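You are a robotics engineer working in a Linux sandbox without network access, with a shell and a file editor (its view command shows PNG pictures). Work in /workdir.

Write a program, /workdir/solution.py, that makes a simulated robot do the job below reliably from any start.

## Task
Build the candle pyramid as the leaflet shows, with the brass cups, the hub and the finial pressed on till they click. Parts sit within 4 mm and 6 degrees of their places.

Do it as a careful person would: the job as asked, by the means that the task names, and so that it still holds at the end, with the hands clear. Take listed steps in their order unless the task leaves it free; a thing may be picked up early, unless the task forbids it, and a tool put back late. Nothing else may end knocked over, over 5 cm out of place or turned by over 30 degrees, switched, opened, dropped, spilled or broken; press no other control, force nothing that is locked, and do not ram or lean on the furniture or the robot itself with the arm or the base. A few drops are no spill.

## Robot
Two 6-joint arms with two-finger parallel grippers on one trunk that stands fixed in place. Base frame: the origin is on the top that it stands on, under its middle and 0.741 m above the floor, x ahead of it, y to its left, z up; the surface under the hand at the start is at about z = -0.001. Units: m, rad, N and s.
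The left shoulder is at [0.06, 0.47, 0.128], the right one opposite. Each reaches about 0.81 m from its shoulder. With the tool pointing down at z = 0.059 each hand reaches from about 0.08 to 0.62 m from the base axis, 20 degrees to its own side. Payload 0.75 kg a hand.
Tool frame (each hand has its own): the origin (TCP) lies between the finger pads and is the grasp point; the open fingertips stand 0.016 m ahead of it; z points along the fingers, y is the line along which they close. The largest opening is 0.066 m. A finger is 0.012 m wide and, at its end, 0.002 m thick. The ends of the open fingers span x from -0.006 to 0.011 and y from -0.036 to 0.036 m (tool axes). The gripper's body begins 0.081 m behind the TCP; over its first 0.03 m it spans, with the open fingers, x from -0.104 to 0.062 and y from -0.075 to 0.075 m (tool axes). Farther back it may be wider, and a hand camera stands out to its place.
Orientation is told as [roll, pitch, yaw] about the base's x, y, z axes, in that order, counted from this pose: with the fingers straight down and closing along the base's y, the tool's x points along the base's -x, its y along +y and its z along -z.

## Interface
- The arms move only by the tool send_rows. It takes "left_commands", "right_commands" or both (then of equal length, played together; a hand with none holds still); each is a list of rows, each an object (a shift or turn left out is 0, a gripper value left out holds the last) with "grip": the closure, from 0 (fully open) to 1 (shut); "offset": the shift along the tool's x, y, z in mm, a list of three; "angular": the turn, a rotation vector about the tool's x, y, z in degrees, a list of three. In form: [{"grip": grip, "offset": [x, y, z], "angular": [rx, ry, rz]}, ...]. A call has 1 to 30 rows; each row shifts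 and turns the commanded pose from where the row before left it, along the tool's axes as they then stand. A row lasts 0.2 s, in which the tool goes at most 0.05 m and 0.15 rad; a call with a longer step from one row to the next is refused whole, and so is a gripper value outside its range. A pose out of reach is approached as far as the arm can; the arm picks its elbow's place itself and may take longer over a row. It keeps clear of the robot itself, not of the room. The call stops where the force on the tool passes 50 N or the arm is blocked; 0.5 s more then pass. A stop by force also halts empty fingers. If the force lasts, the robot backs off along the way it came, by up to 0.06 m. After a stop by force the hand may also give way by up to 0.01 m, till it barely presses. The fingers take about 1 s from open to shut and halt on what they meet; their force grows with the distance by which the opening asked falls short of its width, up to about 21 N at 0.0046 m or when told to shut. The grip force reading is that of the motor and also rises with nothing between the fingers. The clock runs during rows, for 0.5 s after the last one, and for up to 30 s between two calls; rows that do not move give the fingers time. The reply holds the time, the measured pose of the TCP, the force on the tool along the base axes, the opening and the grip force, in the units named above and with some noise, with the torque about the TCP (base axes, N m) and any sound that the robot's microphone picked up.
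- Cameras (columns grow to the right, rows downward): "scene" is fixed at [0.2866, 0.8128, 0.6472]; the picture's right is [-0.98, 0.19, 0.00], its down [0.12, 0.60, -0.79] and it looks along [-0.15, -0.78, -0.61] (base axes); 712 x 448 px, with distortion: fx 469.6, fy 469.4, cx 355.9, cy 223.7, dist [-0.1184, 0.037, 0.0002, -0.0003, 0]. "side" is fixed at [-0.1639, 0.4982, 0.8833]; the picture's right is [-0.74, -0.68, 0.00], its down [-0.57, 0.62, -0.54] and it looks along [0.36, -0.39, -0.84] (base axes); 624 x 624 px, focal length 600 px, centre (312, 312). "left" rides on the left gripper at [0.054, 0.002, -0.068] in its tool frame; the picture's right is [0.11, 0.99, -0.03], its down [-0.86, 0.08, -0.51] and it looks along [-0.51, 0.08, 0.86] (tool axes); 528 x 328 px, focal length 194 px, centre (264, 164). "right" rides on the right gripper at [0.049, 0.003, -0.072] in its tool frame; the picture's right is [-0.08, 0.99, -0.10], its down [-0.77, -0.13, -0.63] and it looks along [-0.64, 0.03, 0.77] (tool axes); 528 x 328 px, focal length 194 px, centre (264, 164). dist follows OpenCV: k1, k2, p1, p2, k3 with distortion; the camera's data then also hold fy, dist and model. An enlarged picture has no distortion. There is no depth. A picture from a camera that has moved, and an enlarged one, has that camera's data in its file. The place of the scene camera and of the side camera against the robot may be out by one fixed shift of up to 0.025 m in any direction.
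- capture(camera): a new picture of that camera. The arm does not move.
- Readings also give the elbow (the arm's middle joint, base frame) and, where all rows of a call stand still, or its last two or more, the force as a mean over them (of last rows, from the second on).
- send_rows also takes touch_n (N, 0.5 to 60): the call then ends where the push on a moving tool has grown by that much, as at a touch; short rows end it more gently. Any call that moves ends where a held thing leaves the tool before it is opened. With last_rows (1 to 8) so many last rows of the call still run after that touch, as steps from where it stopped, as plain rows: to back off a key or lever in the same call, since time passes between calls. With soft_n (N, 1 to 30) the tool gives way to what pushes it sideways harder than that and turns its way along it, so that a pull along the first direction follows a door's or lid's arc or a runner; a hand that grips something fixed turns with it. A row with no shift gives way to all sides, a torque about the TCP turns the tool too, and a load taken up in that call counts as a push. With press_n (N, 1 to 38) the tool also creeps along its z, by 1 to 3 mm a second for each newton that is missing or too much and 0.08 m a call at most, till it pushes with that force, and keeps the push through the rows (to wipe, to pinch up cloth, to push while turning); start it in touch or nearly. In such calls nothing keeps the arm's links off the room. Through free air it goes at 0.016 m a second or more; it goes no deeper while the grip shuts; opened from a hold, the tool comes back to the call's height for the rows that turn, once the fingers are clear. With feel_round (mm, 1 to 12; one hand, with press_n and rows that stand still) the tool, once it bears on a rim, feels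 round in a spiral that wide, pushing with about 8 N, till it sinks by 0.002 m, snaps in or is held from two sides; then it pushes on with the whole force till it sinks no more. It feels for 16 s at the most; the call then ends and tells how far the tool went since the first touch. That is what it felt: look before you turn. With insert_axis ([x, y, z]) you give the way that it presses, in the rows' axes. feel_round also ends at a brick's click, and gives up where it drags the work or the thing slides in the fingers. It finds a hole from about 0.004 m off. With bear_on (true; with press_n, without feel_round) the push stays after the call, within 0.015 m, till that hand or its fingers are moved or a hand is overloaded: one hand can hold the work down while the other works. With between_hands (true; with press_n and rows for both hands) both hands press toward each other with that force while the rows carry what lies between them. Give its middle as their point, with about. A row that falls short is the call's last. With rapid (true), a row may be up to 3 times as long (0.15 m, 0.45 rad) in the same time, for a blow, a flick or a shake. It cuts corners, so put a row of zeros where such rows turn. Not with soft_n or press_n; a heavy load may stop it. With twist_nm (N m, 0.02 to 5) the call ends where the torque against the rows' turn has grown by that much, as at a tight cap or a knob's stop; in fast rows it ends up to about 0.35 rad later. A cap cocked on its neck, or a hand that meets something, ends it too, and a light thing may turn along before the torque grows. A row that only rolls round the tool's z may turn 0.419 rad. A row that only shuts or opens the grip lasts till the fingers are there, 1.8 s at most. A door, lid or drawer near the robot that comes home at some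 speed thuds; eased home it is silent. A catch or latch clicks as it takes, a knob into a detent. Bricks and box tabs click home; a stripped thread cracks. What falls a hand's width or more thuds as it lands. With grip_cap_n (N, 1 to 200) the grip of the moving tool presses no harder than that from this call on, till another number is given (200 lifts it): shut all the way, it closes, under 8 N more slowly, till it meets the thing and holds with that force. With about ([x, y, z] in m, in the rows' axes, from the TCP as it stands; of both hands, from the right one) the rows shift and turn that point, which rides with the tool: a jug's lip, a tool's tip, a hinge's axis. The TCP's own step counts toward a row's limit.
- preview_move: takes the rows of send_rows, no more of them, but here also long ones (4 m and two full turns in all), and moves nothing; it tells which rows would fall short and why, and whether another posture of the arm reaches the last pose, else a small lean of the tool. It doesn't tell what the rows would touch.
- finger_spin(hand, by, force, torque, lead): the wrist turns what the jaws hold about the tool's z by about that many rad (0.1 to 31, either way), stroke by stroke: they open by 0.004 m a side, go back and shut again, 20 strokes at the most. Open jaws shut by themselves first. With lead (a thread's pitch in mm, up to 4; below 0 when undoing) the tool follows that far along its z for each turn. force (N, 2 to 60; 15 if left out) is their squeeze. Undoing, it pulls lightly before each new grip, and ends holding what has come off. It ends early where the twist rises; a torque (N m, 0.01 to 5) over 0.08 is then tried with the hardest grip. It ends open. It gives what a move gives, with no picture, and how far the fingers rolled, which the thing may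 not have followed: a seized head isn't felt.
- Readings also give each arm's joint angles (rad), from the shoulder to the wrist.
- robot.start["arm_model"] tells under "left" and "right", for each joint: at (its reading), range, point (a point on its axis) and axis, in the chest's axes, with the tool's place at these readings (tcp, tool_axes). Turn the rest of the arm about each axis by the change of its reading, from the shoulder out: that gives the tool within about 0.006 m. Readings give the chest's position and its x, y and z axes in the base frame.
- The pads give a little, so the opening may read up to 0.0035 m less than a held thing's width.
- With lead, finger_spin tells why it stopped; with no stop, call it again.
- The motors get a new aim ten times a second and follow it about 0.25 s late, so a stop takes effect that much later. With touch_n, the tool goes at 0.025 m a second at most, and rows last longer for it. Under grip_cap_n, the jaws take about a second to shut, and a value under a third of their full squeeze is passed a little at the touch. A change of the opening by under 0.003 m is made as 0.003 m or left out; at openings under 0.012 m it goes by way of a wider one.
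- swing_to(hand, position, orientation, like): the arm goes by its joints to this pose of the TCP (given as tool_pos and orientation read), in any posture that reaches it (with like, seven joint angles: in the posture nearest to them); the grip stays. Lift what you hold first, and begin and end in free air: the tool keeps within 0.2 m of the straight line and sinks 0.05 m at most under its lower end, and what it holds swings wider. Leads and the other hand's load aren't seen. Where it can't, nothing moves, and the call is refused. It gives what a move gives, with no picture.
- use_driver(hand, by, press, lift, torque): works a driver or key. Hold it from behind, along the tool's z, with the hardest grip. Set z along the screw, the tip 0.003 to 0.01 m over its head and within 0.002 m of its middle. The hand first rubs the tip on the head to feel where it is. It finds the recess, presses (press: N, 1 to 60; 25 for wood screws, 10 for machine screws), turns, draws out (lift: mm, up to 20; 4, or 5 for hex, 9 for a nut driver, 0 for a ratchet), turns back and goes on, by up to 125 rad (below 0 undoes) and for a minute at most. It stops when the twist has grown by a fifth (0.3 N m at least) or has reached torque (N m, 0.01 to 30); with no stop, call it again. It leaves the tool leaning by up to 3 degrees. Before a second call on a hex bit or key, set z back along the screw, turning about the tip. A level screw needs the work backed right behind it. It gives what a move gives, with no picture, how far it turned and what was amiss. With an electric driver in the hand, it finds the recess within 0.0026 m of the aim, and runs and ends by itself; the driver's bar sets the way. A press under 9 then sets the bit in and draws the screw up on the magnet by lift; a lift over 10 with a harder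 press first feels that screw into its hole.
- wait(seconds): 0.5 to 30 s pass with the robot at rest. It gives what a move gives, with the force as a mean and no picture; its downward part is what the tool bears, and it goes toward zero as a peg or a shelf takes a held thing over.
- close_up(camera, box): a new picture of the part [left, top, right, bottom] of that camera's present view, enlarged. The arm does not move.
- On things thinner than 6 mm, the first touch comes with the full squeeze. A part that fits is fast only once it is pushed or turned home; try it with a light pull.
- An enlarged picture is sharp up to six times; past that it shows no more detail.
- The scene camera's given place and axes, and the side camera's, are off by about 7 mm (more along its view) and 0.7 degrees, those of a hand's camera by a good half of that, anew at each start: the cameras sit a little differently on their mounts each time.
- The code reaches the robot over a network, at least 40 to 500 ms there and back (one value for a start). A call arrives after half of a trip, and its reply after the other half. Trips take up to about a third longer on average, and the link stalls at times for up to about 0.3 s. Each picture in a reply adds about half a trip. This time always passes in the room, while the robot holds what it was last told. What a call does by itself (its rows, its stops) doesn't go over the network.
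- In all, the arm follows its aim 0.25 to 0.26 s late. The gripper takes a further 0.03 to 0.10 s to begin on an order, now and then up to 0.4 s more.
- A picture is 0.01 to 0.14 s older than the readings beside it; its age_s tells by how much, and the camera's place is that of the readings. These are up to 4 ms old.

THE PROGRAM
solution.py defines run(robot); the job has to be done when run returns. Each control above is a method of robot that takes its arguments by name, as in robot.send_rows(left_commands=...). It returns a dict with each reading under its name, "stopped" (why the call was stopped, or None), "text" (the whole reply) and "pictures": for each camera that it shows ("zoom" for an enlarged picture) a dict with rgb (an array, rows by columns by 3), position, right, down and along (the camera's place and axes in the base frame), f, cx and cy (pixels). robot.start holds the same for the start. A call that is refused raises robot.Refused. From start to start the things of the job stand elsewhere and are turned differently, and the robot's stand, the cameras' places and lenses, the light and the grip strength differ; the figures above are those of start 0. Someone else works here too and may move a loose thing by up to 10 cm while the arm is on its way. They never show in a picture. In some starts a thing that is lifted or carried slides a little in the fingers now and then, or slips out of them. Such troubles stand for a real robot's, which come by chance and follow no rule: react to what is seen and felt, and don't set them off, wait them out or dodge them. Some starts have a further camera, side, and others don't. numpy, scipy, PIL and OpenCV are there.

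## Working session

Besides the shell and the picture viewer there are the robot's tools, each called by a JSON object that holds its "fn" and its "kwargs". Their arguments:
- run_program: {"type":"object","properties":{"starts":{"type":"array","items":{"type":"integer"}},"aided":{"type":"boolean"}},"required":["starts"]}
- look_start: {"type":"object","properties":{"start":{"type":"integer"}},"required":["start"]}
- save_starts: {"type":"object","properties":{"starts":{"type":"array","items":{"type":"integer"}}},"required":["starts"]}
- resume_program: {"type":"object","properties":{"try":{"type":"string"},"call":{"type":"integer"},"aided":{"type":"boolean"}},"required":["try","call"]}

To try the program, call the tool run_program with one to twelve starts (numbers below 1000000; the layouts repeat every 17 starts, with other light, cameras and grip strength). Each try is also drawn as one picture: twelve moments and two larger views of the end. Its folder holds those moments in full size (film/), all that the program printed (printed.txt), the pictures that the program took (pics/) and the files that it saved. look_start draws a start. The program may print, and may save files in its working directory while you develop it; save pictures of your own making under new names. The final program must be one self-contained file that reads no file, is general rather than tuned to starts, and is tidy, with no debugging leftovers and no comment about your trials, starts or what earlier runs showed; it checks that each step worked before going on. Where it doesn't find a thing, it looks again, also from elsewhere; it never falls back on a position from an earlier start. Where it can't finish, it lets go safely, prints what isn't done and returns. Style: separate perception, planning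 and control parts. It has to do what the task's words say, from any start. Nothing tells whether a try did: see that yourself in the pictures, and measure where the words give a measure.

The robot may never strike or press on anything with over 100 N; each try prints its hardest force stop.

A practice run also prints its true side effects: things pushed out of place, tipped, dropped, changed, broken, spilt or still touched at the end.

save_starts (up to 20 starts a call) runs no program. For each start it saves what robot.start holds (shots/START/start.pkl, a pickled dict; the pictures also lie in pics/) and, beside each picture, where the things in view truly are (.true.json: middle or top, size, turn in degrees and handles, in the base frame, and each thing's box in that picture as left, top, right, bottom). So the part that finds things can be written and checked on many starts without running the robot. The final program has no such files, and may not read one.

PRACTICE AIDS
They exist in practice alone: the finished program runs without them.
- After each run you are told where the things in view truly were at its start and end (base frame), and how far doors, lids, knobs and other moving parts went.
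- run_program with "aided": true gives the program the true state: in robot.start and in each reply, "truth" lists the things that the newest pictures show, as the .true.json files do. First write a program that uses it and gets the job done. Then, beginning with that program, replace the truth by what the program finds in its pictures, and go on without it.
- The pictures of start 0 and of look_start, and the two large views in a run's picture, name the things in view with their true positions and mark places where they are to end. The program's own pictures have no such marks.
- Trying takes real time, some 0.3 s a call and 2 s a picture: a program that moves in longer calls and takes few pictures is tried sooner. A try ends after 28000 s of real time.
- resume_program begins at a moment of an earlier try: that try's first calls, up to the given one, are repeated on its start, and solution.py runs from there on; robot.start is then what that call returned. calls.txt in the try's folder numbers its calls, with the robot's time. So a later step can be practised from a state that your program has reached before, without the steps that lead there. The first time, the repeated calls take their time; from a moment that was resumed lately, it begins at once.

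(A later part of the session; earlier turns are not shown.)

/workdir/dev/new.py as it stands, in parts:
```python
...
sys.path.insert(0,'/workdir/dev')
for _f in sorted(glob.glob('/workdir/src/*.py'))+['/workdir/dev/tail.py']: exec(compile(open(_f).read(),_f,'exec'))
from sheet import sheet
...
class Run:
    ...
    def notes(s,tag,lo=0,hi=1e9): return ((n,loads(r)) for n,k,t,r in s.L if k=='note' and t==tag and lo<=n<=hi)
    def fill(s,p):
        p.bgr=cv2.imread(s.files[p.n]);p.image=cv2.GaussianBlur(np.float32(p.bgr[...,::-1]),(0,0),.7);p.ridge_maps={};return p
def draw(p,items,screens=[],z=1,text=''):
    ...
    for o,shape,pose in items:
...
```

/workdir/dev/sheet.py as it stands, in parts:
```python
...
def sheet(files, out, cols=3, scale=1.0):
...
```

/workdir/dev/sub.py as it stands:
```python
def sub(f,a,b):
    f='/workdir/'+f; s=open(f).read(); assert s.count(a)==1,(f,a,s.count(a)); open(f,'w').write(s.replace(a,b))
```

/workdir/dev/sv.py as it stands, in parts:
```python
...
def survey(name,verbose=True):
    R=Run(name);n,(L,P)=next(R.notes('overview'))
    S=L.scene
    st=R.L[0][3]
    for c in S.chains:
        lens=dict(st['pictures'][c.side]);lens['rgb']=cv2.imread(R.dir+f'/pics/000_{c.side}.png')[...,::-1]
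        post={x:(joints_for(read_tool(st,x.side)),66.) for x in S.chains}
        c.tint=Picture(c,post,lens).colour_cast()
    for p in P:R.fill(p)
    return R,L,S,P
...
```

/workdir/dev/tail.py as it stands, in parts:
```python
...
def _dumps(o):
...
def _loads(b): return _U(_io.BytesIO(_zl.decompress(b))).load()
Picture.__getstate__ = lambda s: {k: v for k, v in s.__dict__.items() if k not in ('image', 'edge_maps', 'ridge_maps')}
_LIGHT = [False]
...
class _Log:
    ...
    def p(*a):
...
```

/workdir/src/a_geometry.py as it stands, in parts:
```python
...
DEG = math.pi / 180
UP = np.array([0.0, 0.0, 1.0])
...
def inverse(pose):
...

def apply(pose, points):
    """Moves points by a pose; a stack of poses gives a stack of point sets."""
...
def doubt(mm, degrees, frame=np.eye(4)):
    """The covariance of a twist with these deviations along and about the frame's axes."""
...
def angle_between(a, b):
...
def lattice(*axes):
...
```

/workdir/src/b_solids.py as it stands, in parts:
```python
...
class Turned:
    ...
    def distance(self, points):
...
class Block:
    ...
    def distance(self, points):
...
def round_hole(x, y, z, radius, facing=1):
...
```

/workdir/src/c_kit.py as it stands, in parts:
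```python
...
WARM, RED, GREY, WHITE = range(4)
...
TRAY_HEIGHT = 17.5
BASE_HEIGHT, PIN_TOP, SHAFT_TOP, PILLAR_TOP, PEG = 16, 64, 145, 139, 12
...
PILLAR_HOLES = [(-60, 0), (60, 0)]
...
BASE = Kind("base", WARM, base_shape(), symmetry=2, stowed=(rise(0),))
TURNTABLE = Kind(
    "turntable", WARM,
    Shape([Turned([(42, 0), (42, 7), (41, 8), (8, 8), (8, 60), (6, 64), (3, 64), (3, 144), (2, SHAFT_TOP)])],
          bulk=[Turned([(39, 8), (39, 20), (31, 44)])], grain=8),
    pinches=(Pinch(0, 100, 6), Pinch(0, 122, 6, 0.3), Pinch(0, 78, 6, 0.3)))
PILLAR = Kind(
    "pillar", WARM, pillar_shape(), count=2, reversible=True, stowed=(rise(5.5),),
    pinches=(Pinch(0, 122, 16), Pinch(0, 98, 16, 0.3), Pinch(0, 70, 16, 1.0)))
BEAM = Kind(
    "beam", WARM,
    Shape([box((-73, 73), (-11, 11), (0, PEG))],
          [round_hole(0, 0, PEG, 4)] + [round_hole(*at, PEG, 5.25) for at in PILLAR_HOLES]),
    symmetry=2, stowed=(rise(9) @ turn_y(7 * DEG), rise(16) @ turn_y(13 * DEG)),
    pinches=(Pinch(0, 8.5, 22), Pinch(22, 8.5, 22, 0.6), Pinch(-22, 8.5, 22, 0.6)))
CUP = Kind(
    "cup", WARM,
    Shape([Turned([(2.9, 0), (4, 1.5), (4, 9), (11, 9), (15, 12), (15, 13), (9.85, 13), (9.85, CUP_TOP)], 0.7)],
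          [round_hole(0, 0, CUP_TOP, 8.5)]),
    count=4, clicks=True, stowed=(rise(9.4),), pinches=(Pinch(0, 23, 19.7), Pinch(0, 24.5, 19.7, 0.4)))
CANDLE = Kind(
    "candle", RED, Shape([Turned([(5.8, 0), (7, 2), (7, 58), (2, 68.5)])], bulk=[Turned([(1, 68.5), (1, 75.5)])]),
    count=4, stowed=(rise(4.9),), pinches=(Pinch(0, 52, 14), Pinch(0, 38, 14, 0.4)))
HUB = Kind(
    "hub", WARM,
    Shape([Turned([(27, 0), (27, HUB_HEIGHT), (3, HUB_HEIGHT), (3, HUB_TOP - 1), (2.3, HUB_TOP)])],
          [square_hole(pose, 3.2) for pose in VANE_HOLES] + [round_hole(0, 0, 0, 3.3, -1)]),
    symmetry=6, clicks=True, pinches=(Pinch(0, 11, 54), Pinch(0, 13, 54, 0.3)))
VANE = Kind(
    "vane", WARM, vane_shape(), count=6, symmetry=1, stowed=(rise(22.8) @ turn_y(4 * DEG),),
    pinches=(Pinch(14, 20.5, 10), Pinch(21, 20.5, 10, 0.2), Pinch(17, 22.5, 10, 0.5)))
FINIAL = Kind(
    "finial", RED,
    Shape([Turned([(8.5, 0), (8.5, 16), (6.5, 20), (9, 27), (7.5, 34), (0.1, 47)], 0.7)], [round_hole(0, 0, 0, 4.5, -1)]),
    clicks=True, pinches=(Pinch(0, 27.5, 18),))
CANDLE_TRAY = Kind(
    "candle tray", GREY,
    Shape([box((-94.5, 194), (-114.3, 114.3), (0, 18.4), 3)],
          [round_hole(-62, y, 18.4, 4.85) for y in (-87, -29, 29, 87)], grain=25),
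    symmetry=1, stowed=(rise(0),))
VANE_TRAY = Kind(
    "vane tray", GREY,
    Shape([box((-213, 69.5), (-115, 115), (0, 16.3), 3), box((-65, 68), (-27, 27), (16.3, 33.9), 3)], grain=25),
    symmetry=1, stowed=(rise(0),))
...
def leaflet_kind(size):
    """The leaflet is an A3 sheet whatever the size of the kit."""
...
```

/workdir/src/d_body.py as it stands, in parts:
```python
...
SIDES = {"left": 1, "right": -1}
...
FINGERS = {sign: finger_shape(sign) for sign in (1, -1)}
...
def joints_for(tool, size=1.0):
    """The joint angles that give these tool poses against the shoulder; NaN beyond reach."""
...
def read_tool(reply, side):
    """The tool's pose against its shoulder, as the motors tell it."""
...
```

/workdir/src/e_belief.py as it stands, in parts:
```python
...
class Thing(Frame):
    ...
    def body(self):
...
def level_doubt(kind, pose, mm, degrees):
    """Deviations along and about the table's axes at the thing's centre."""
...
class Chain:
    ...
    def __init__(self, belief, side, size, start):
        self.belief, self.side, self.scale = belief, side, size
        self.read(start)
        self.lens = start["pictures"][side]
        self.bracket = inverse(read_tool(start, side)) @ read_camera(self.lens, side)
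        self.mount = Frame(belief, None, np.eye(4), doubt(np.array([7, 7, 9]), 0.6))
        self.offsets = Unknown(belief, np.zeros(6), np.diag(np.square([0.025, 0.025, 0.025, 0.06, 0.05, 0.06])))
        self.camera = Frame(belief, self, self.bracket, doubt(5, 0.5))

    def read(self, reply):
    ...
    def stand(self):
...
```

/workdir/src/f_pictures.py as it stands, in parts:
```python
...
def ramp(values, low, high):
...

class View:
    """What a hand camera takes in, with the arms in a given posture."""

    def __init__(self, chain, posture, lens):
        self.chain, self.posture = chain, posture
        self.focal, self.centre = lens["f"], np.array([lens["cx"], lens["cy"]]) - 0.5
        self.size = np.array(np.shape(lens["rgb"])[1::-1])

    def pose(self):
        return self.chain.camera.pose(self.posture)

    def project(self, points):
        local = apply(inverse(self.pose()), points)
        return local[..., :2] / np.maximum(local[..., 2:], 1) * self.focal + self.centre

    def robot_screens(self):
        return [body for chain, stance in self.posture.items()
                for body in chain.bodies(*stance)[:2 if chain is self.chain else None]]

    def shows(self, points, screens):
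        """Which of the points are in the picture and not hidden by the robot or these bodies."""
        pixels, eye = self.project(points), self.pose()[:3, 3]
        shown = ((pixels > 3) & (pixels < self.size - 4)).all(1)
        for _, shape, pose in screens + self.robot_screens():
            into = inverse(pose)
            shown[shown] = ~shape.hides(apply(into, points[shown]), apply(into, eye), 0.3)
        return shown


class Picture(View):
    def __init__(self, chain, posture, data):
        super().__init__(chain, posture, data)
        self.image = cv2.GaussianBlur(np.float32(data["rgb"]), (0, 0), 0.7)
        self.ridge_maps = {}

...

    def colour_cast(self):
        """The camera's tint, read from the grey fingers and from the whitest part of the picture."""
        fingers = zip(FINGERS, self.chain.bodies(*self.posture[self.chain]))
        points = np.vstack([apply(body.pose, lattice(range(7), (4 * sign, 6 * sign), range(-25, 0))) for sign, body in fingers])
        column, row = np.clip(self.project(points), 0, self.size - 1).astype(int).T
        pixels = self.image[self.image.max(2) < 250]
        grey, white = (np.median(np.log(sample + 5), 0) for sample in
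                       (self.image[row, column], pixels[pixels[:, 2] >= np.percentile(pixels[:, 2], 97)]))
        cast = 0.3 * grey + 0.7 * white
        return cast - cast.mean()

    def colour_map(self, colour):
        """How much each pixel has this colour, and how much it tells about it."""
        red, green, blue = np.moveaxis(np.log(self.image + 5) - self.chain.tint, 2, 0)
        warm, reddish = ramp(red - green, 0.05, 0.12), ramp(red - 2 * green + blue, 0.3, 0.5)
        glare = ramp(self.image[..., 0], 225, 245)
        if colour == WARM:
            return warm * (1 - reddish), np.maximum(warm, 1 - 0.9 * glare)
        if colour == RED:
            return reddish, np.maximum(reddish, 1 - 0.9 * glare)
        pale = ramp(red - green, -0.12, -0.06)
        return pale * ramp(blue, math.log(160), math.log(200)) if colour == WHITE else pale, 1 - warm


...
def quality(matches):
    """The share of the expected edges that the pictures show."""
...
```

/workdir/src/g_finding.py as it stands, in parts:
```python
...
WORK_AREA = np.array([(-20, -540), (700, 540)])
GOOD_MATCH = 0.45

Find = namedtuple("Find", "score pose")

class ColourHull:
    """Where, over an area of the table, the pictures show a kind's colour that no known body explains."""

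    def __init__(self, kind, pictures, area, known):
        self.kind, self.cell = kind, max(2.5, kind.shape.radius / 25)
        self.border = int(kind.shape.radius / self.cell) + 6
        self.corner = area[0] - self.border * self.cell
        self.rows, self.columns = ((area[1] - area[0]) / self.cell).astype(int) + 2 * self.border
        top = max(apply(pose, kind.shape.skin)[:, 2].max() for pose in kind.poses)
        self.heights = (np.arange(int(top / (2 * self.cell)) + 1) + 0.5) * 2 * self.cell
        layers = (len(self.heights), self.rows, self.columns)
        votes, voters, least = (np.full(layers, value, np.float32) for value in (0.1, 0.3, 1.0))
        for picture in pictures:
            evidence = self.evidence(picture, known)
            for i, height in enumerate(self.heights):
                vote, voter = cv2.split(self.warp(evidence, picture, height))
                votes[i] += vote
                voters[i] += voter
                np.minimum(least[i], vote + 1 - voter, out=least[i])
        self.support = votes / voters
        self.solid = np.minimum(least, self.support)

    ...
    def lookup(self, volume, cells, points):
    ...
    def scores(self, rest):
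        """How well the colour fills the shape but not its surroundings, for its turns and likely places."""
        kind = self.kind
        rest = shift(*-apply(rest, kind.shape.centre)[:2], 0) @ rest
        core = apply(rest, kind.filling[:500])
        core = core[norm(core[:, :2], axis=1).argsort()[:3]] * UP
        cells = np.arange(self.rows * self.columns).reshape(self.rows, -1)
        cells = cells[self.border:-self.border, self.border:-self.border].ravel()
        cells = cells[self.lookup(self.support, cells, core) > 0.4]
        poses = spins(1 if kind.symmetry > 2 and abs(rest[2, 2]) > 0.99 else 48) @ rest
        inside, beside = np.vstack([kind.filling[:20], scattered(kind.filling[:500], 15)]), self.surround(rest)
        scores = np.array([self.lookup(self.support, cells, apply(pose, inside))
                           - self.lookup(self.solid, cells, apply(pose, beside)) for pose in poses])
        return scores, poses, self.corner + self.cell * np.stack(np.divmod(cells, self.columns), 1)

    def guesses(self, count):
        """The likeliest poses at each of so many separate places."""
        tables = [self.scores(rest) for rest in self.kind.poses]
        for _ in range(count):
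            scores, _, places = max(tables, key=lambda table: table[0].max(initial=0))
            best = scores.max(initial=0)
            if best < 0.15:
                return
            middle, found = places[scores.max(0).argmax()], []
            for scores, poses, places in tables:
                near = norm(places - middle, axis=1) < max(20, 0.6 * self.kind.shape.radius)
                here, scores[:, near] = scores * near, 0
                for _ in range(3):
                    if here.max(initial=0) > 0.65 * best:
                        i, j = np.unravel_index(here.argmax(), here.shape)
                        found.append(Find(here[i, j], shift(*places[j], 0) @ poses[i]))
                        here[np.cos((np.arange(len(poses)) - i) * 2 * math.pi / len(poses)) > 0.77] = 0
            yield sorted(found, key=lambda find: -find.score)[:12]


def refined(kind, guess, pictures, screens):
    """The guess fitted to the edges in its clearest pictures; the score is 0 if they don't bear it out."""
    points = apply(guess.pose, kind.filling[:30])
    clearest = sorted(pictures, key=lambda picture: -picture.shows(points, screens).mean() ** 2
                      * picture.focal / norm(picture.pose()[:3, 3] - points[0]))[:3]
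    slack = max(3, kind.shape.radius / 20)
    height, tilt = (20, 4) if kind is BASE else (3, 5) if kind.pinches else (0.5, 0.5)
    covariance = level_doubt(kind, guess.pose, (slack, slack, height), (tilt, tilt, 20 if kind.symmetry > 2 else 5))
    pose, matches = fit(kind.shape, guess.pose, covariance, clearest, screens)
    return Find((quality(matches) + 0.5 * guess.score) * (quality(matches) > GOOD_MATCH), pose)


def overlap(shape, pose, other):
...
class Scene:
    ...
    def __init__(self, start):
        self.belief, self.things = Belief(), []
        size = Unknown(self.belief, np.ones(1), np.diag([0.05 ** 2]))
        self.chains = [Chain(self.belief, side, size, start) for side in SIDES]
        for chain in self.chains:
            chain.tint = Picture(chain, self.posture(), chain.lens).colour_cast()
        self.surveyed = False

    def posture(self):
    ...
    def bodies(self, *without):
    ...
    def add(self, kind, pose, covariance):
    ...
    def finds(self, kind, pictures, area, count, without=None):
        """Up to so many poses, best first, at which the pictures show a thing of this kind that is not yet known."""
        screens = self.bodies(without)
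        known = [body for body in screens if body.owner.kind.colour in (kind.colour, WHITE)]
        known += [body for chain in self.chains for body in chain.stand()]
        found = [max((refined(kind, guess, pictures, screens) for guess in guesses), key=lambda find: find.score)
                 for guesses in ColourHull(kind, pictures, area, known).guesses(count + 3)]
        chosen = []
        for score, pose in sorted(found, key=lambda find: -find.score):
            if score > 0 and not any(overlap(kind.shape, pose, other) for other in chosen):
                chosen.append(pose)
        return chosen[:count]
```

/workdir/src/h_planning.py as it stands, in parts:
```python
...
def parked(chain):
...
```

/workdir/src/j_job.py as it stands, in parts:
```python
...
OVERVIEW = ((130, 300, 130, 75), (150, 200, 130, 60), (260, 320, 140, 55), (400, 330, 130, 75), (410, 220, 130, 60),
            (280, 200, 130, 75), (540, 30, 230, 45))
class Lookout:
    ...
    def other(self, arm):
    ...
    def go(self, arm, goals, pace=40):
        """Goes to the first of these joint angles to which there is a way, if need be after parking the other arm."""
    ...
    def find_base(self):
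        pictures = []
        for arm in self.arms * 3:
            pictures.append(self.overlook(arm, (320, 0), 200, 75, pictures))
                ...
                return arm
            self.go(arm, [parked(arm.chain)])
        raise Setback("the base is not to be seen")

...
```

```bash
cd /workdir/dev && python sv.py 014_start20 | cut -c1-200
```

```text
014_start20 leaflet 1 / 1 [(551, -133, 136, 31)] 1.1s
014_start20 candle tray 1 / 1 [(374, 268, 9, 0)] 1.1s
014_start20 vane tray 1 / 1 [(255, -285, 17, 0)] 1.1s
014_start20 turntable 1 / 1 [(395, 288, 80, 0)] 3.0s
014_start20 vane 6 / 6 [(337, -237, 36, 3), (285, -227, 36, 3), (365, -369, 36, 3), (389, -247, 36, 3), (313, -359, 36, 3), (261, -349, 36, 3)] 10.8s
014_start20 hub 1 / 1 [(184, -307, 35, 1)] 3.7s
014_start20 beam 1 / 1 [(47, -134, 5, 0)] 3.8s
014_start20 pillar 1 / 2 [(436, 178, 75, 0)] 2.8s
014_start20 candle 4 / 4 [(321, 182, 40, 0), (326, 298, 42, 1), (324, 241, 41, 1), (328, 356, 43, 1)] 1.5s
014_start20 finial 1 / 1 [(81, -305, 9, 88)] 0.9s
014_start20 cup 3 / 4 [(182, 245, 13, 1), (117, 222, 12, 3), (70, 341, 12, 1)] 5.4s
```

View /workdir/view/sv_014_start20.png

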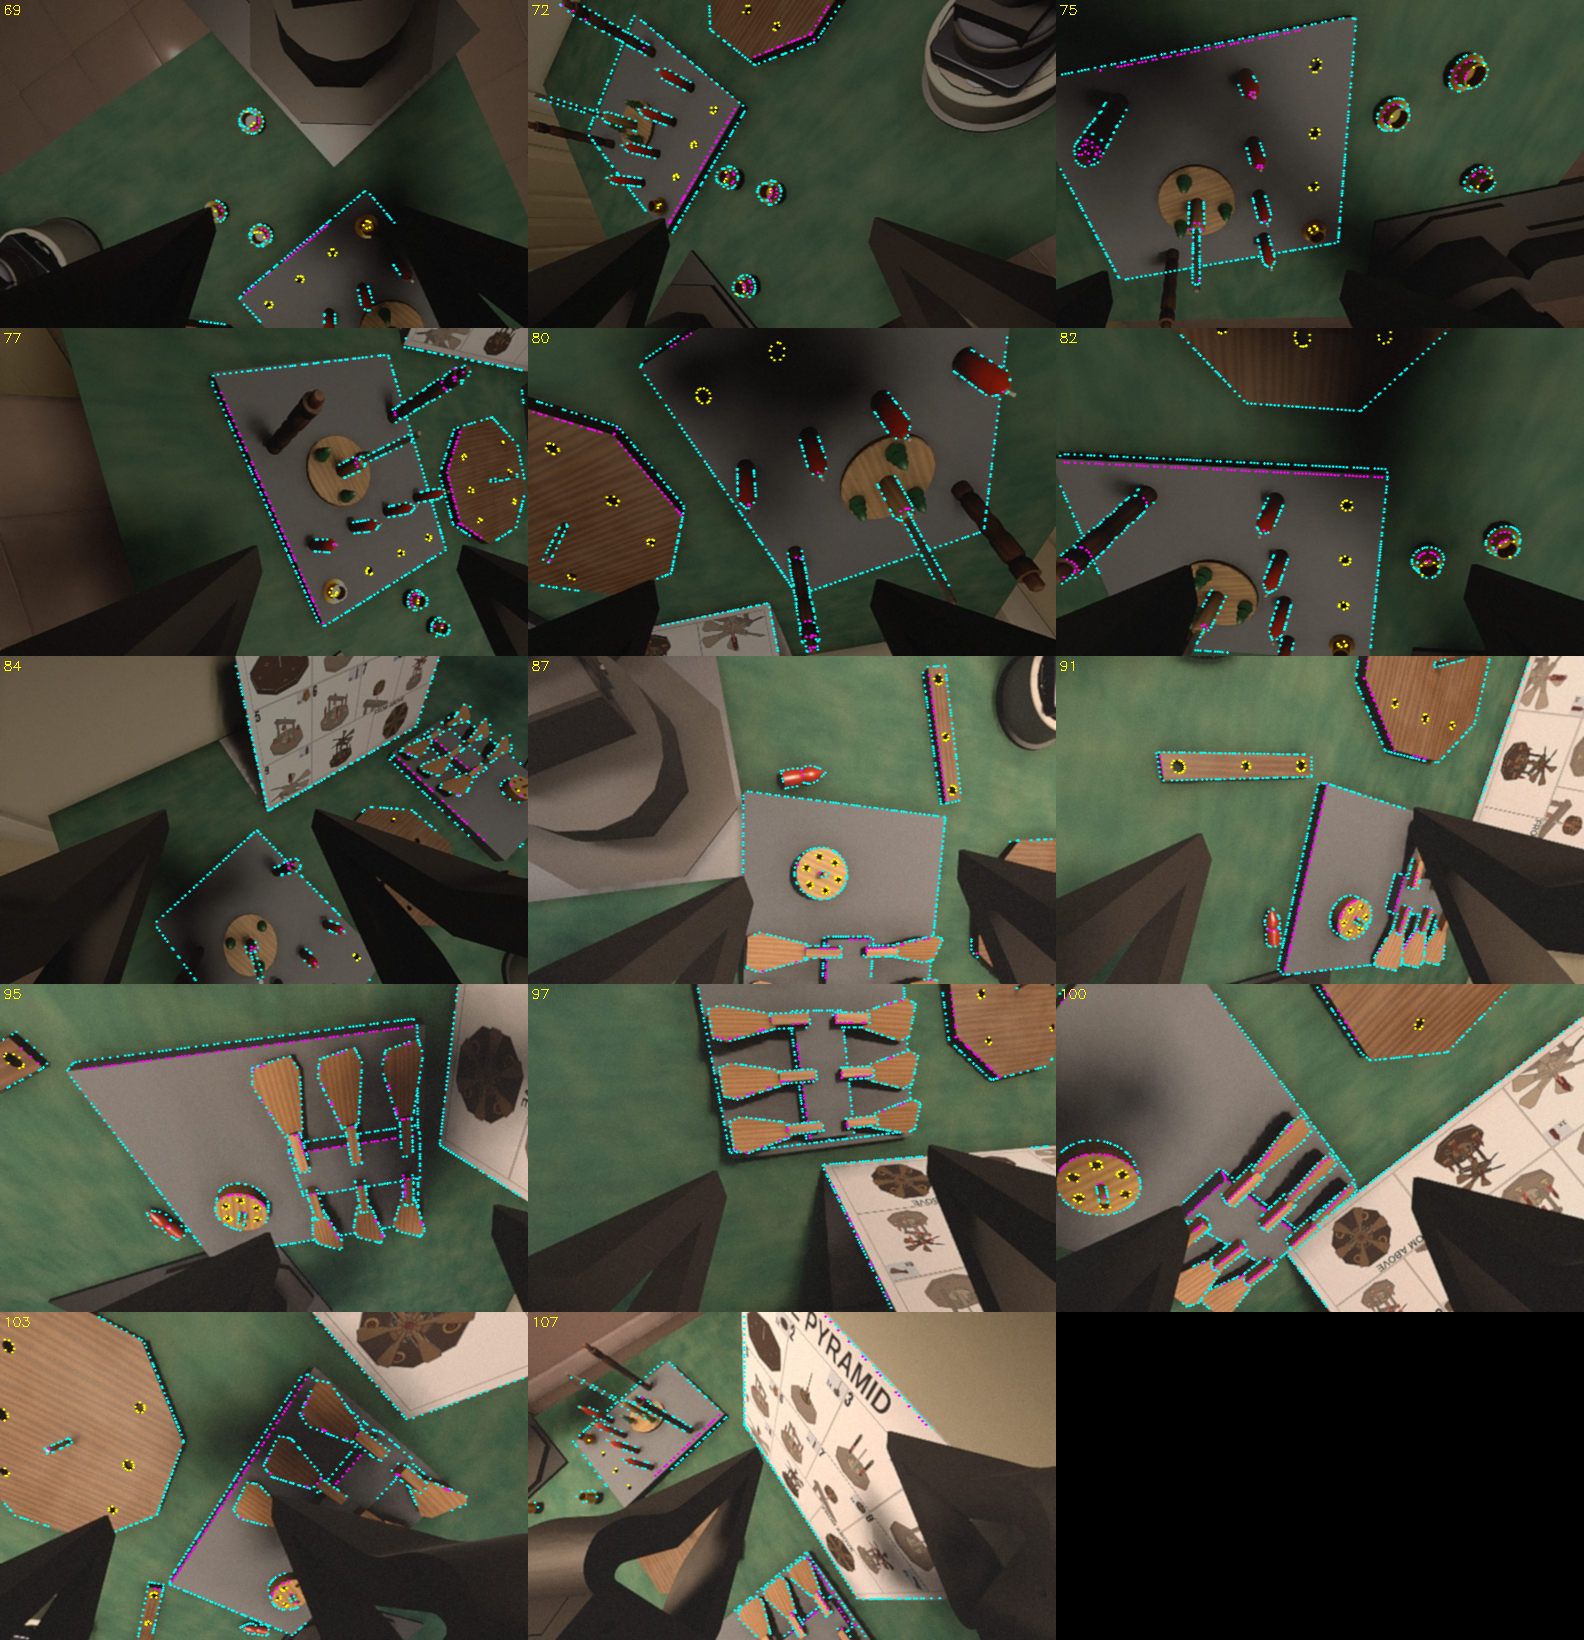

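```bash
cd /workdir/dev && python - <<'E'
from sub import sub
sub('src/g_finding.py','''    def __init__(self, kind, pictures, area, known):
''','''    def __init__(self, kind, pictures, area, bodies):
''')
sub('src/g_finding.py','''        top = max(apply(pose, kind.shape.skin)[:, 2].max() for pose in kind.poses)
''','''        self.places = self.corner + self.cell * lattice(range(self.rows), range(self.columns))
        self.raised = ground_under(self.places, bodies) > 0
        known = [body for body in bodies if body.owner is None or body.owner.kind.colour in (kind.colour, WHITE)]
        top = max(apply(pose, kind.shape.skin)[:, 2].max() for pose in kind.poses)
''')
sub('src/g_finding.py','''        cells = cells[self.lookup(self.support, cells, core) > 0.4]
''','''        cells = cells[self.raised[cells] == (apply(rest, kind.shape.skin)[:, 2].min() > 3)]
        cells = cells[self.lookup(self.support, cells, core) > 0.35]
''')
sub('src/g_finding.py','''self.corner + self.cell * np.stack(np.divmod(cells, self.columns), 1)''','self.places[cells]')
sub('src/g_finding.py','''        known = [body for body in screens if body.owner.kind.colour in (kind.colour, WHITE)]
        known += [body for chain in self.chains for body in chain.stand()]
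''','''        stands = [body for chain in self.chains for body in chain.stand()]
''')
sub('src/g_finding.py','area, known).guesses','area, screens + stands).guesses')
sub('src/g_finding.py','''class ColourHull:''','''def ground_under(places, bodies):
    """The height of the table, or of a tray or the base, at these places."""
    points, heights = np.c_[places, np.full(len(places), 8.0)], np.zeros(len(places))
    for owner, shape, pose in bodies:
        if owner and owner.kind in (BASE, CANDLE_TRAY, VANE_TRAY):
            heights[shape.solids[0].distance(apply(inverse(pose), points)) < 0] = TRAY_HEIGHT
    return heights


class ColourHull:''')
sub('src/c_kit.py','''          [round_hole(0, 0, PEG, 4)] + [round_hole(*at, PEG, 5.25) for at in PILLAR_HOLES]),''','''          [round_hole(x, 0, z, radius + wider, facing) for x, radius in ((-60, 5.25), (0, 4), (60, 5.25))
           for z, wider, facing in ((PEG, 0, 1), (0, 1.5, -1))]),''')
E
cat > t.py <<'E'
from sv import *
for d in sorted(glob.glob('../shots/*/pics')+glob.glob('../runs/014*/pics')+glob.glob('../runs/013_start2[234]/pics')):
    o=[]
    for c in SIDES:
        im=np.float32(cv2.imread(d+f'/000_{c}.png'));b=cv2.GaussianBlur(im,(0,0),.7)
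        n=im-cv2.blur(im,(3,3))
        o.append('%4.0f %4.0f n%.1f'%(np.percentile(b.mean(2),97),np.median(b.mean(2)[:200]),1.48*np.median(abs(n))))
    print(d[3:-5],*o,end=' | ')
E
python t.py; ls ../runs/011_start0/pics | wc -l
```

```text
runs/013_start22  251  110 n1.2  231  106 n0.8 | runs/013_start23  223  111 n1.0  220  110 n2.3 | runs/013_start24  213   85 n2.0  223   81 n0.8 | runs/014_start17  236   99 n2.1  194   77 n1.0 | runs/014_start18  234   94 n2.0  229  100 n1.6 | runs/014_start19  199   80 n1.8  208  100 n1.2 | runs/014_start20  123   41 n1.0  202   79 n1.6 | runs/014_start21  209   81 n2.1  232   83 n1.8 | runs/014_start25  249  107 n1.8  218   85 n0.8 | shots/0  255  152 n1.6  249  107 n1.6 | shots/1  243  101 n1.3  217   85 n2.1 | shots/10  236   98 n1.2  183   73 n2.1 | shots/11  218   90 n2.3  232   91 n1.6 | shots/12  251  124 n1.3  188   76 n1.0 | shots/13  232  113 n1.8  222  114 n1.2 | shots/14  241  108 n2.3  222   84 n1.8 | shots/15  234   86 n1.5  247   79 n1.5 | shots/16  239  102 n1.3  211   80 n0.8 | shots/2  220  102 n2.5  239  118 n1.0 | shots/3  255  113 n0.8  225   84 n1.5 | shots/4  227  112 n1.2  236  107 n2.3 | shots/5  237  111 n1.0  244  107 n1.3 | shots/6  219  100 n1.0  239  115 n0.8 | shots/7  246  112 n2.0  180   88 n1.6 | shots/8  234   91 n1.8  221   97 n1.5 | shots/9  231  115 n1.8  222  104 n1.2 | 80
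```

```bash
cd /workdir/dev && python - <<'E'
from sub import sub
sub('src/f_pictures.py','''(0, 0), 0.7)
        self.ridge_maps = {}''','''(0, 0), 0.7) * chain.gain
        self.ridge_maps = {}''')
sub('src/f_pictures.py','''    def colour_cast(self):
        """The camera's tint, read from the grey fingers and from the whitest part of the picture."""
''','''    def balance(self):
        """Gains that undo the camera's tint and exposure, read from the grey fingers and the whitest pixels."""
''')
sub('src/f_pictures.py','''        return cast - cast.mean()
''','''        return np.float32(230 * np.exp(cast.mean() - cast - white.mean()))
''')
sub('src/f_pictures.py','np.log(self.image + 5) - self.chain.tint','np.log(self.image + 5)')
sub('src/f_pictures.py','ramp(self.image[..., 0], 225, 245)','ramp(self.image[..., 0] / self.chain.gain[0], 225, 245)')
sub('src/g_finding.py','chain.tint = Picture(chain, self.posture(), chain.lens).colour_cast()','chain.gain = Picture(chain, self.posture(), chain.lens).balance()')
sub('src/e_belief.py','''        self.lens = start["pictures"][side]
''','''        self.lens, self.gain = start["pictures"][side], np.ones(3, np.float32)
''')
sub('dev/sv.py','c.tint=Picture(c,post,lens).colour_cast()','c.gain=np.ones(3,"f4");c.gain=Picture(c,post,lens).balance()')
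sub('dev/new.py','(0,0),.7);p.ridge_maps={}','(0,0),.7)*p.chain.gain;p.bgr=np.uint8(np.clip(p.bgr*p.chain.gain[::-1],0,255));p.ridge_maps={}')
E
cat > t.py <<'E'
from sv import *
import new
R,L,S,P=survey(sys.argv[1]);K=eval(sys.argv[2]) if sys.argv[2]!='L' else None
f=new.refined
def g(kind,guess,*a):
    r=f(kind,guess,*a);print(round(float(guess.score),2),apply(guess.pose,kind.shape.centre).round(),round(angle_between(guess.pose[:3,2],UP)/DEG),'->',round(float(r.score-.5*guess.score),2),apply(r.pose,kind.shape.centre).round());return r
for kind in (leaflet_kind(S.chains[0].size),CANDLE_TRAY,VANE_TRAY,TURNTABLE,VANE,HUB,BEAM,PILLAR,CANDLE,FINIAL,CUP):
    if kind is K or K is None: new.refined=g
    for pose in S.finds(kind,P,WORK_AREA,kind.count):S.add(kind,pose,doubt(1,1))
    if kind is K or K is None: break
E
python sv.py 014_start20 | cut -c1-200; python t.py 013_start23 L
```

```text
014_start20 leaflet 1 / 1 [(551, -133, 136, 31)] 1.0s
014_start20 candle tray 1 / 1 [(374, 268, 9, 0)] 1.2s
014_start20 vane tray 1 / 1 [(255, -285, 17, 0)] 1.1s
014_start20 turntable 0 / 1 [] 2.4s
014_start20 vane 6 / 6 [(337, -237, 36, 3), (285, -227, 36, 3), (365, -369, 36, 3), (389, -247, 36, 4), (261, -349, 36, 3), (313, -359, 36, 3)] 8.9s
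014_start20 hub 1 / 1 [(184, -308, 35, 0)] 2.5s
014_start20 beam 1 / 1 [(47, -134, 5, 1)] 4.3s
014_start20 pillar 1 / 2 [(436, 178, 75, 0)] 2.3s
014_start20 candle 4 / 4 [(326, 298, 42, 1), (321, 183, 41, 1), (324, 241, 41, 1), (328, 356, 44, 1)] 1.2s
014_start20 finial 1 / 1 [(81, -306, 9, 88)] 0.7s
014_start20 cup 3 / 4 [(182, 245, 13, 1), (70, 341, 12, 3), (117, 222, 12, 3)] 4.0s
0.41 [630. -93. 129.] 30 -> -0.21 [627. -84. 129.]
0.38 [599.  18. 129.] 30 -> -0.19 [585.  19. 129.]
0.33 [589.  29. 129.] 30 -> 0.52 [605.  29. 129.]
0.4 [640. 171. 129.] 30 -> -0.2 [673. 175. 130.]
0.39 [508. 140. 129.] 30 -> -0.19 [519. 123. 129.]
0.38 [589.  90. 129.] 30 -> 0.89 [596.  90. 130.]
0.4 [488.  79. 129.] 30 -> 0.5 [449.  57. 129.]
0.32 [498. 110. 129.] 30 -> -0.16 [490. 118. 129.]
0.29 [549.  39. 129.] 30 -> -0.15 [548.  28. 129.]
0.26 [203. 252. 129.] 30 -> -0.13 [227. 251. 129.]
0.23 [224. 272. 129.] 30 -> -0.12 [224. 284. 129.]
0.2 [203. 262. 129.] 30 -> -0.1 [216. 267. 129.]
```

```bash
cd /workdir/dev && sed -i 's/round(float(r.score-.5\*guess.score),2)/round(new._q,2)/; s/^f=new.refined/f=new.refined\nq0=new.quality\ndef q(m): new._q=float(q0(m));return new._q\nnew.quality=q/' t.py && python t.py 014_start20 TURNTABLE | head -12; echo; python t.py 014_start20 PILLAR | head -20; cat > t2.py <<'E'
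from sv import *
R,L,S,P=survey('014_start20')
ims=[]
for i in (2,3,4):
    l,t=P[i].colour_map(WARM);ims+=[P[i].bgr,np.uint8(255*np.dstack([1-t,l*t,l*t]))]
R,L,S,P=survey('013_start23')
for i in (6,13):
    l,t=P[i].colour_map(WHITE);ims+=[P[i].bgr,np.uint8(255*np.dstack([1-t,l*t,l*t]))]
sheet(ims,'../view/a.png',4,.7)
E
python t2.py
```

```text
0.81 [298. 271.  40.] 106 -> 0.09 [294. 276.  39.]
0.78 [298. 278.  90.] 0 -> 0.17 [306. 287.  90.]
0.78 [302. 278.  40.] 106 -> 0.1 [310. 274.  41.]
0.77 [295. 231.  40.] 106 -> 0.11 [306. 229.  39.]
0.8 [386. 341.  40.] 106 -> 0.14 [389. 332.  37.]
0.77 [349. 335.  40.] 106 -> 0.12 [348. 328.  39.]
0.75 [349. 331.  40.] 106 -> 0.12 [337. 321.  40.]
0.71 [389. 341.  90.] 0 -> 0.17 [399. 336.  89.]
0.65 [365. 385.  23.] 106 -> 0.15 [373. 374.  24.]
0.54 [362. 385.  23.] 106 -> 0.13 [366. 368.  23.]
0.79 [298. 197.  40.] 106 -> 0.1 [307. 216.  43.]
0.77 [302. 217.  40.] 106 -> 0.09 [309. 222.  43.]

0.82 [292. 242.  26.] 90 -> 0.11 [295. 238.  21.]
0.82 [314. 262.  26.] 90 -> 0.13 [319. 272.  27.]
0.81 [295. 231.  26.] 90 -> 0.1 [295. 233.  27.]
0.76 [281. 265.  75.] 0 -> 0.12 [289. 269.  72.]
0.8 [437. 178.  75.] 0 -> 0.87 [436. 178.  75.]
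0.79 [428. 212.  26.] 90 -> 0.12 [422. 211.  23.]
0.78 [437. 170.  26.] 90 -> 0.51 [444. 158.  16.]
0.78 [442. 187.  26.] 90 -> 0.17 [443. 183.  24.]
0.8 [403. 245.  26.] 90 -> 0.11 [399. 243.  19.]
0.79 [412. 248.  26.] 90 -> 0.12 [414. 260.  25.]
0.77 [375. 237.  26.] 90 -> 0.14 [375. 237.  24.]
0.64 [370. 265.  75.] 0 -> 0.18 [370. 271.  73.]
0.8 [334. 220.  26.] 90 -> 0.08 [308. 221.  23.]
0.8 [339. 203.  26.] 90 -> 0.07 [363. 207.  33.]
0.75 [353. 223.  26.] 90 -> 0.12 [356. 222.  26.]
0.73 [339. 206.  75.] 0 -> 0.14 [330. 215.  79.]
0.79 [292. 301.  26.] 90 -> 0.08 [296. 299.  26.]
0.79 [292. 298.  26.] 90 -> 0.07 [296. 301.  26.]
0.79 [286. 284.  26.] 90 -> 0.1 [286. 297.  27.]
0.75 [270. 287.  75.] 0 -> 0.16 [278. 291.  71.]
```

View /workdir/view/a.png

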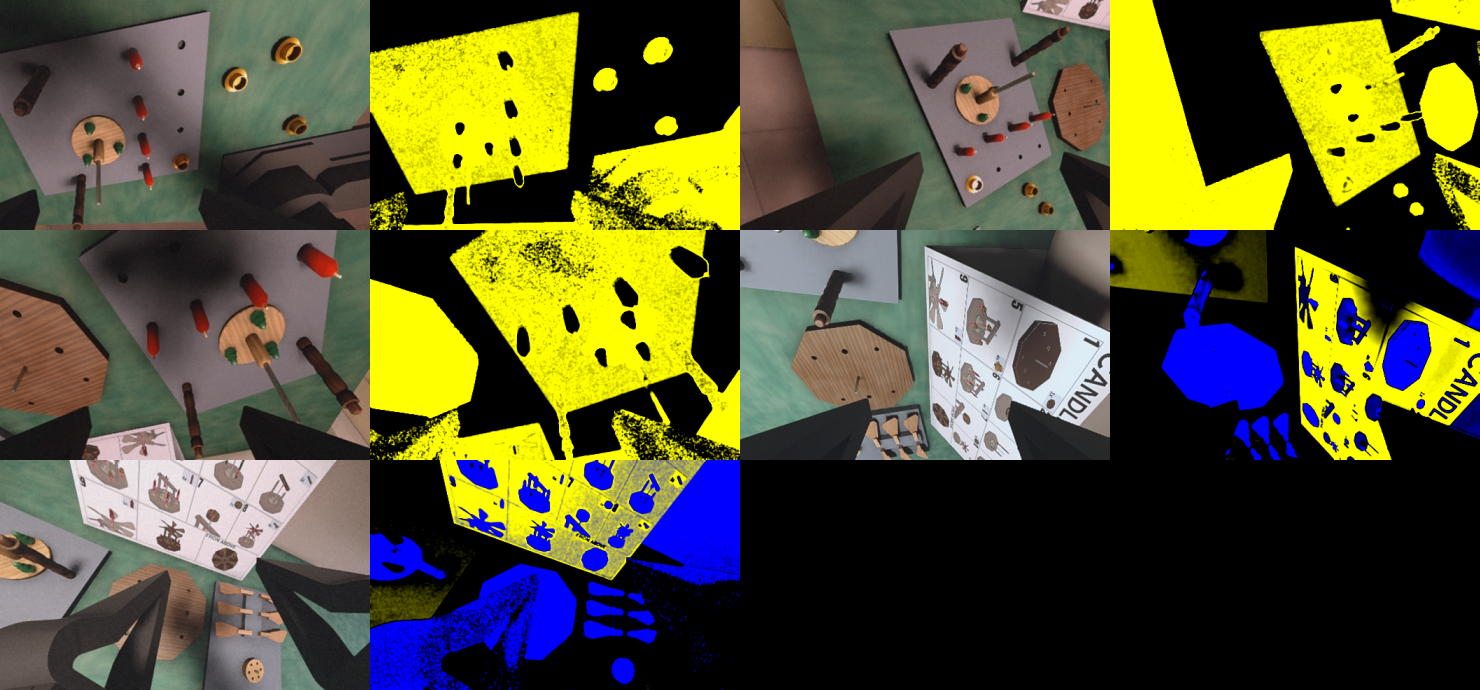

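```bash
cd /workdir/dev && cat > t2.py <<'E'
from sv import *
ims=[]
def hist(raws):
    px=np.vstack([cv2.resize(np.float32(r),None,fx=.25,fy=.25,interpolation=cv2.INTER_AREA).reshape(-1,3) for r in raws])
    px=px[(px.max(1)<245)&(px.min(1)>12)];t=np.log(px);return np.c_[t[:,0]-t[:,1],t[:,1]-t[:,2]]
for name in ['014_start%d'%i for i in (17,18,19,20,21,25)]+['013_start22','013_start23']:
    R,L,S,P=survey(name);st=R.L[0][3]
    for c in S.chains:
        raw0=cv2.imread(R.dir+f'/pics/000_{c.side}.png')[...,::-1]
        ch=hist([cv2.imread(R.files[p.n])[...,::-1] for p in P if p.chain is c])
        H=np.histogram2d(ch[:,1],ch[:,0],130,[(-.5,.8),(-.6,.7)])[0]
        im=cv2.resize(cv2.applyColorMap(np.uint8(np.clip(np.sqrt(H)*12,0,255)),cv2.COLORMAP_BONE),None,fx=2,fy=2)
        lens=dict(st['pictures'][c.side]);lens['rgb']=raw0
        post={x:(joints_for(read_tool(st,x.side)),66.) for x in S.chains};g=-np.log(c.gain);c.gain=np.ones(3,'f4');p=Picture(c,post,lens)
        points = np.vstack([apply(body.pose, lattice(range(7), (4 * sign, 6 * sign), range(-25, 0))) for sign, body in zip(FINGERS, c.bodies(*post[c]))])
        column, row = np.clip(p.project(points), 0, p.size - 1).astype(int).T
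        f=np.log(np.median(p.image[row,column],0))
        for t,col in ((f,(0,0,255)),(g,(0,255,0))):cv2.circle(im,(int((t[0]-t[1]+.6)*200),int((t[1]-t[2]+.5)*200)),3,col,1)
        cv2.putText(im,name[-2:]+c.side,(2,12),0,.4,(0,255,255));ims.append(im)
sheet(ims,'../view/a.png',6,1)
E
python t2.py
```

```text
(no output)
```

View /workdir/view/a.png

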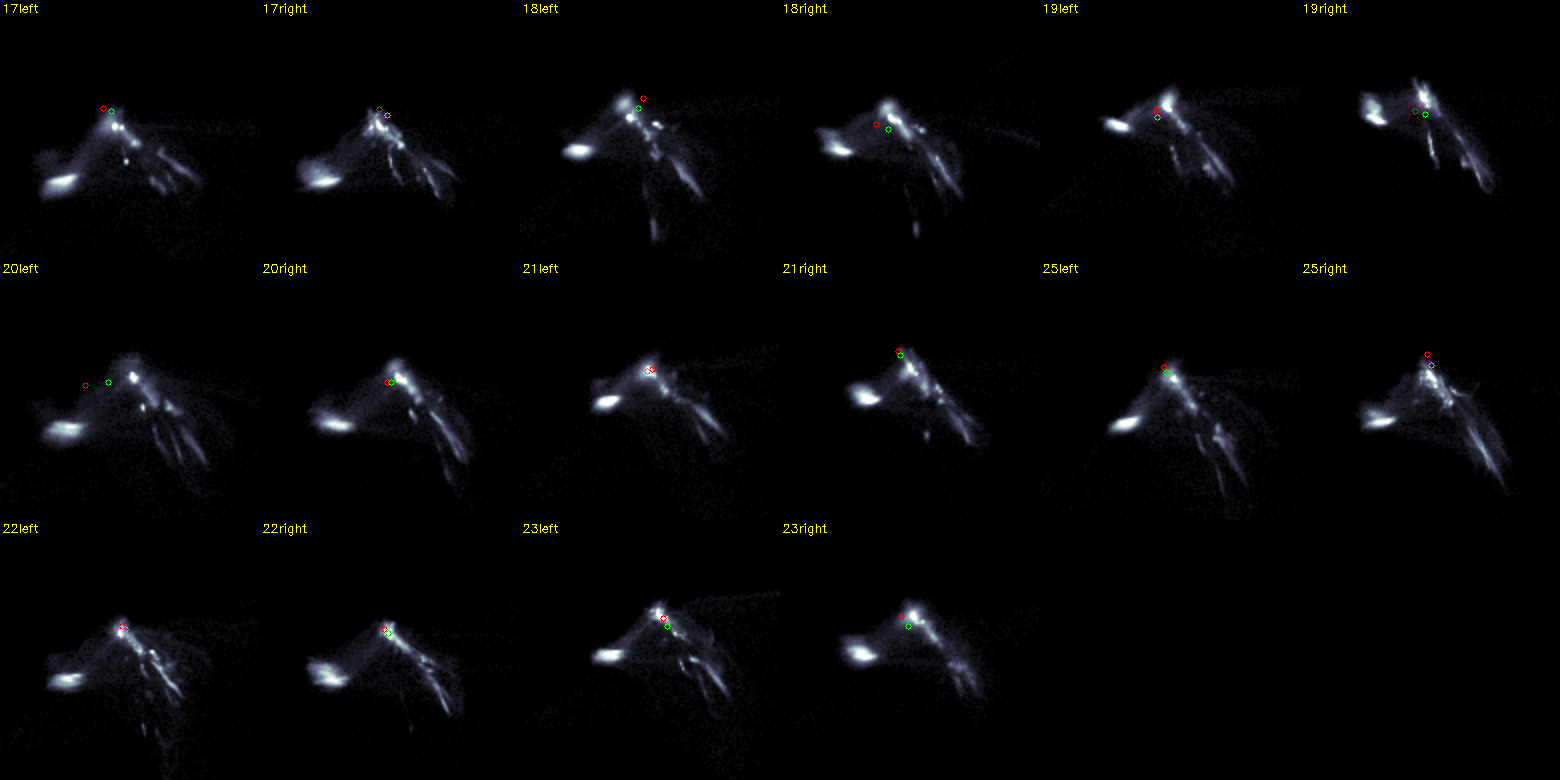

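```bash
cd /workdir/dev && python - <<'E'
from sub import sub
s=open('../src/f_pictures.py').read()
a=s.index('    def balance(self):');b=s.index('    def colour_map(')
s=s[:a]+s[b:]
s=s.replace('''(0, 0), 0.7) * chain.gain
        self.ridge_maps = {}
''','''(0, 0), 0.7)
        self.ridge_maps = {}

    @cached_property
    def image(self):
        return self.raw * self.chain.gain
''').replace('self.image = cv2.Gauss','self.raw = cv2.Gauss').replace('self.image[..., 0] / self.chain.gain[0]','self.raw[..., 0]')
s=s.replace('''class View:''','''def balance(images):
    """Gains that undo a camera's tint and exposure. The bluest things in this room are the grey ones."""
    tones = np.log(np.vstack([cv2.resize(np.float32(image), (132, 82), interpolation=cv2.INTER_AREA).reshape(-1, 3)
                              for image in images]) + 1)
    brightness, yellow = tones.mean(1, keepdims=True), tones[:, 1] - tones[:, 2]
    tint = np.median((tones - brightness)[yellow <= np.percentile(yellow, 30)], 0)
    return np.float32(130 * np.exp(-tint - np.percentile(brightness, 80)))


class View:''')
open('../src/f_pictures.py','w').write(s)
sub('src/g_finding.py','chain.gain = Picture(chain, self.posture(), chain.lens).balance()','chain.gain = balance([chain.lens["rgb"]])')
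sub('src/j_job.py','''            self.go(arm, [parked(arm.chain)])
        return pictures''','''            arm.chain.gain = balance([picture.raw for picture in pictures[-len(OVERVIEW):]])
            self.go(arm, [parked(arm.chain)])
        return pictures''')
s=open('../src/g_finding.py').read()
a=s.index('        found = [max((refined')
s=s[:a]+'''        found, chosen = [], []
        for guesses in ColourHull(kind, pictures, area, screens + stands).guesses(2 * count + 8):
            found.append(max((refined(kind, guess, pictures, screens) for guess in guesses), key=lambda find: find.score))
            chosen = []
            for find in sorted(found, key=lambda find: -find.score):
                if find.score > GOOD_MATCH and not any(overlap(kind.shape, find.pose, other.pose) for other in chosen):
                    chosen.append(find)
            if sum(find.score > SURE_MATCH for find in chosen) >= count:
                break
        return [find.pose for find in chosen[:count]]
'''
s=s.replace('''GOOD_MATCH = 0.45''','GOOD_MATCH, SURE_MATCH = 0.45, 0.68')
s=s.replace('''Find((quality(matches) + 0.5 * guess.score) * (quality(matches) > GOOD_MATCH), pose)''','Find(quality(matches) + 0.2 * (guess.score - 0.6), pose)')
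s=s.replace('''"""The guess fitted to the edges in its clearest pictures; the score is 0 if they don't bear it out."""''','''"""The guess fitted to the edges in its clearest pictures."""''')
s=s.replace('max(20, 0.6 * self.kind.shape.radius)','np.clip(0.6 * self.kind.shape.radius, 20, 45)')
open('../src/g_finding.py','w').write(s)
sub('dev/new.py','p.image=cv2.GaussianBlur(np.float32(p.bgr[...,::-1]),(0,0),.7)*p.chain.gain;','p.raw=cv2.GaussianBlur(np.float32(p.bgr[...,::-1]),(0,0),.7);')
sub('dev/tail.py',"('image', 'edge_maps'","('raw', 'image', 'edge_maps'")
E
cat > sv.py <<'E'
from new import *
import new,time
def survey(name,verbose=True):
    R=Run(name);n,(L,P)=next(R.notes('overview'))
    S=L.scene
    for c in S.chains: c.gain=balance([cv2.imread(R.files[p.n])[...,::-1] for p in P if p.chain is c])
    for p in P:R.fill(p)
    return R,L,S,P
if __name__=='__main__':
  f=new.refined;sc={}
  def g(*a):
      r=f(*a);sc[r.pose.tobytes()]=r.score;return r
  new.refined=g
  for name in sys.argv[1:]:
    R,L,S,P=survey(name);t=time.time();o=[]
    for kind in (leaflet_kind(S.chains[0].size),CANDLE_TRAY,VANE_TRAY,TURNTABLE,VANE,HUB,BEAM,PILLAR,CANDLE,FINIAL,CUP):
        r=S.finds(kind,P,WORK_AREA,kind.count)
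        for pose in r:S.add(kind,pose,level_doubt(kind,pose,2,3))
        o.append(kind.name[:6]+('' if len(r)==kind.count else ' MISSING')+' '+' '.join('%d/z%d/%d°'%(100*sc[p.tobytes()],apply(p, kind.shape.centre)[2],angle_between(p[:3, 2], UP) / DEG) if kind not in(VANE,CANDLE) else '%d'%(100*sc[p.tobytes()]) for p in r))
    print(name,'%.0fs'%(time.time()-t),'; '.join(o))
    B=S.bodies();S.surveyed=True;open(f'/workdir/dev/scenes/{int(name[9:])%17}.pkl','wb').write(new._dumps(L))
    sheet([draw(p,B,B) for p in P],f'/workdir/view/sv_{name}.png',3,1)
E
mkdir -p scenes; export OMP_NUM_THREADS=1; python sv.py 014_start{17,18,19,20,21} & python sv.py 014_start25 013_start2{2,3,4}; wait
```

```text
014_start25 20s leafle 74/z133/28°; candle 87/z8/0°; vane t 68/z17/0°; turnta 84/z89/0°; vane 91 87 86 84 84 80; hub 91/z35/0°; beam 83/z14/7°; pillar 89/z74/0° 82/z74/0°; candle 95 94 90 89; finial 61/z25/90°; cup 86/z12/3° 85/z22/0° 82/z12/2° 64/z11/107°
013_start22 18s leafle 78/z124/29°; candle 89/z8/0°; vane t 65/z16/0°; turnta 80/z89/0°; vane 90 88 85 85 85 83; hub 97/z34/0°; beam 90/z22/0°; pillar 85/z74/0° 84/z74/0°; candle 93 90 89 88; finial 78/z8/89°; cup 83/z12/1° 83/z12/4° 77/z12/1° 76/z12/3°
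013_start23 16s leafle 84/z129/30°; candle 83/z8/0°; vane t 71/z17/0°; turnta 74/z88/0°; vane 90 85 84 83 82 80; hub 97/z34/0°; beam 81/z14/13°; pillar 92/z74/0° 86/z74/0°; candle 96 95 91 91; finial 76/z8/86°; cup 84/z12/1° 84/z12/1° 75/z10/44° 72/z11/108°
013_start24 20s leafle 79/z132/30°; candle 84/z9/0°; vane t 63/z17/0°; turnta 82/z89/0°; vane 87 87 84 81 78 77; hub 95/z34/0°; beam 92/z14/7°; pillar 80/z73/0° 77/z75/0°; candle 93 92 91 90; finial 76/z9/83°; cup 81/z14/4° 80/z12/0° 79/z22/4° 71/z9/45°
014_start17 19s leafle 88/z135/30°; candle 73/z9/0°; vane t 58/z17/0°; turnta 82/z89/0°; vane 86 84 83 83 83 80; hub 100/z34/0°; beam 95/z4/1°; pillar 91/z74/0° 73/z74/0°; candle 90 89 88 86; finial 78/z8/86°; cup 83/z13/3° 79/z22/1° 78/z13/4° 77/z13/6°
014_start18 20s leafle 70/z124/31°; candle 91/z8/0°; vane t 60/z17/0°; turnta 82/z89/0°; vane 88 88 85 84 84 80; hub 87/z34/0°; beam 95/z4/0°; pillar 85/z74/0° 84/z74/0°; candle 94 94 89 89; finial 71/z8/86°; cup 83/z12/1° 83/z22/1° 81/z12/1° 71/z9/44°
014_start19 23s leafle 70/z122/29°; candle 86/z8/0°; vane t 63/z16/0°; turnta MISSING ; vane 90 89 86 85 84 83; hub 94/z33/0°; beam 87/z14/10°; pillar 83/z74/0° 81/z75/0°; candle 89 88 86 83; finial 73/z6/87°; cup 90/z12/1° 87/z12/0° 85/z12/0° 85/z30/0°
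014_start20 21s leafle 83/z135/30°; candle 75/z9/0°; vane t 55/z17/0°; turnta MISSING ; vane 86 84 83 82 77 74; hub 91/z35/0°; beam 87/z5/1°; pillar 91/z74/0° 83/z75/0°; candle 86 85 81 72; finial 70/z9/87°; cup 80/z12/3° 79/z13/1° 77/z11/1° 76/z21/6°
014_start21 20s leafle 91/z142/30°; candle 96/z8/0°; vane t 66/z16/0°; turnta 86/z89/0°; vane 90 88 88 87 86 79; hub 97/z34/0°; beam 98/z4/1°; pillar 90/z73/0° 87/z74/0°; candle 91 90 88 86; finial 67/z24/97°; cup MISSING 89/z12/1° 86/z12/3° 84/z12/0°
```

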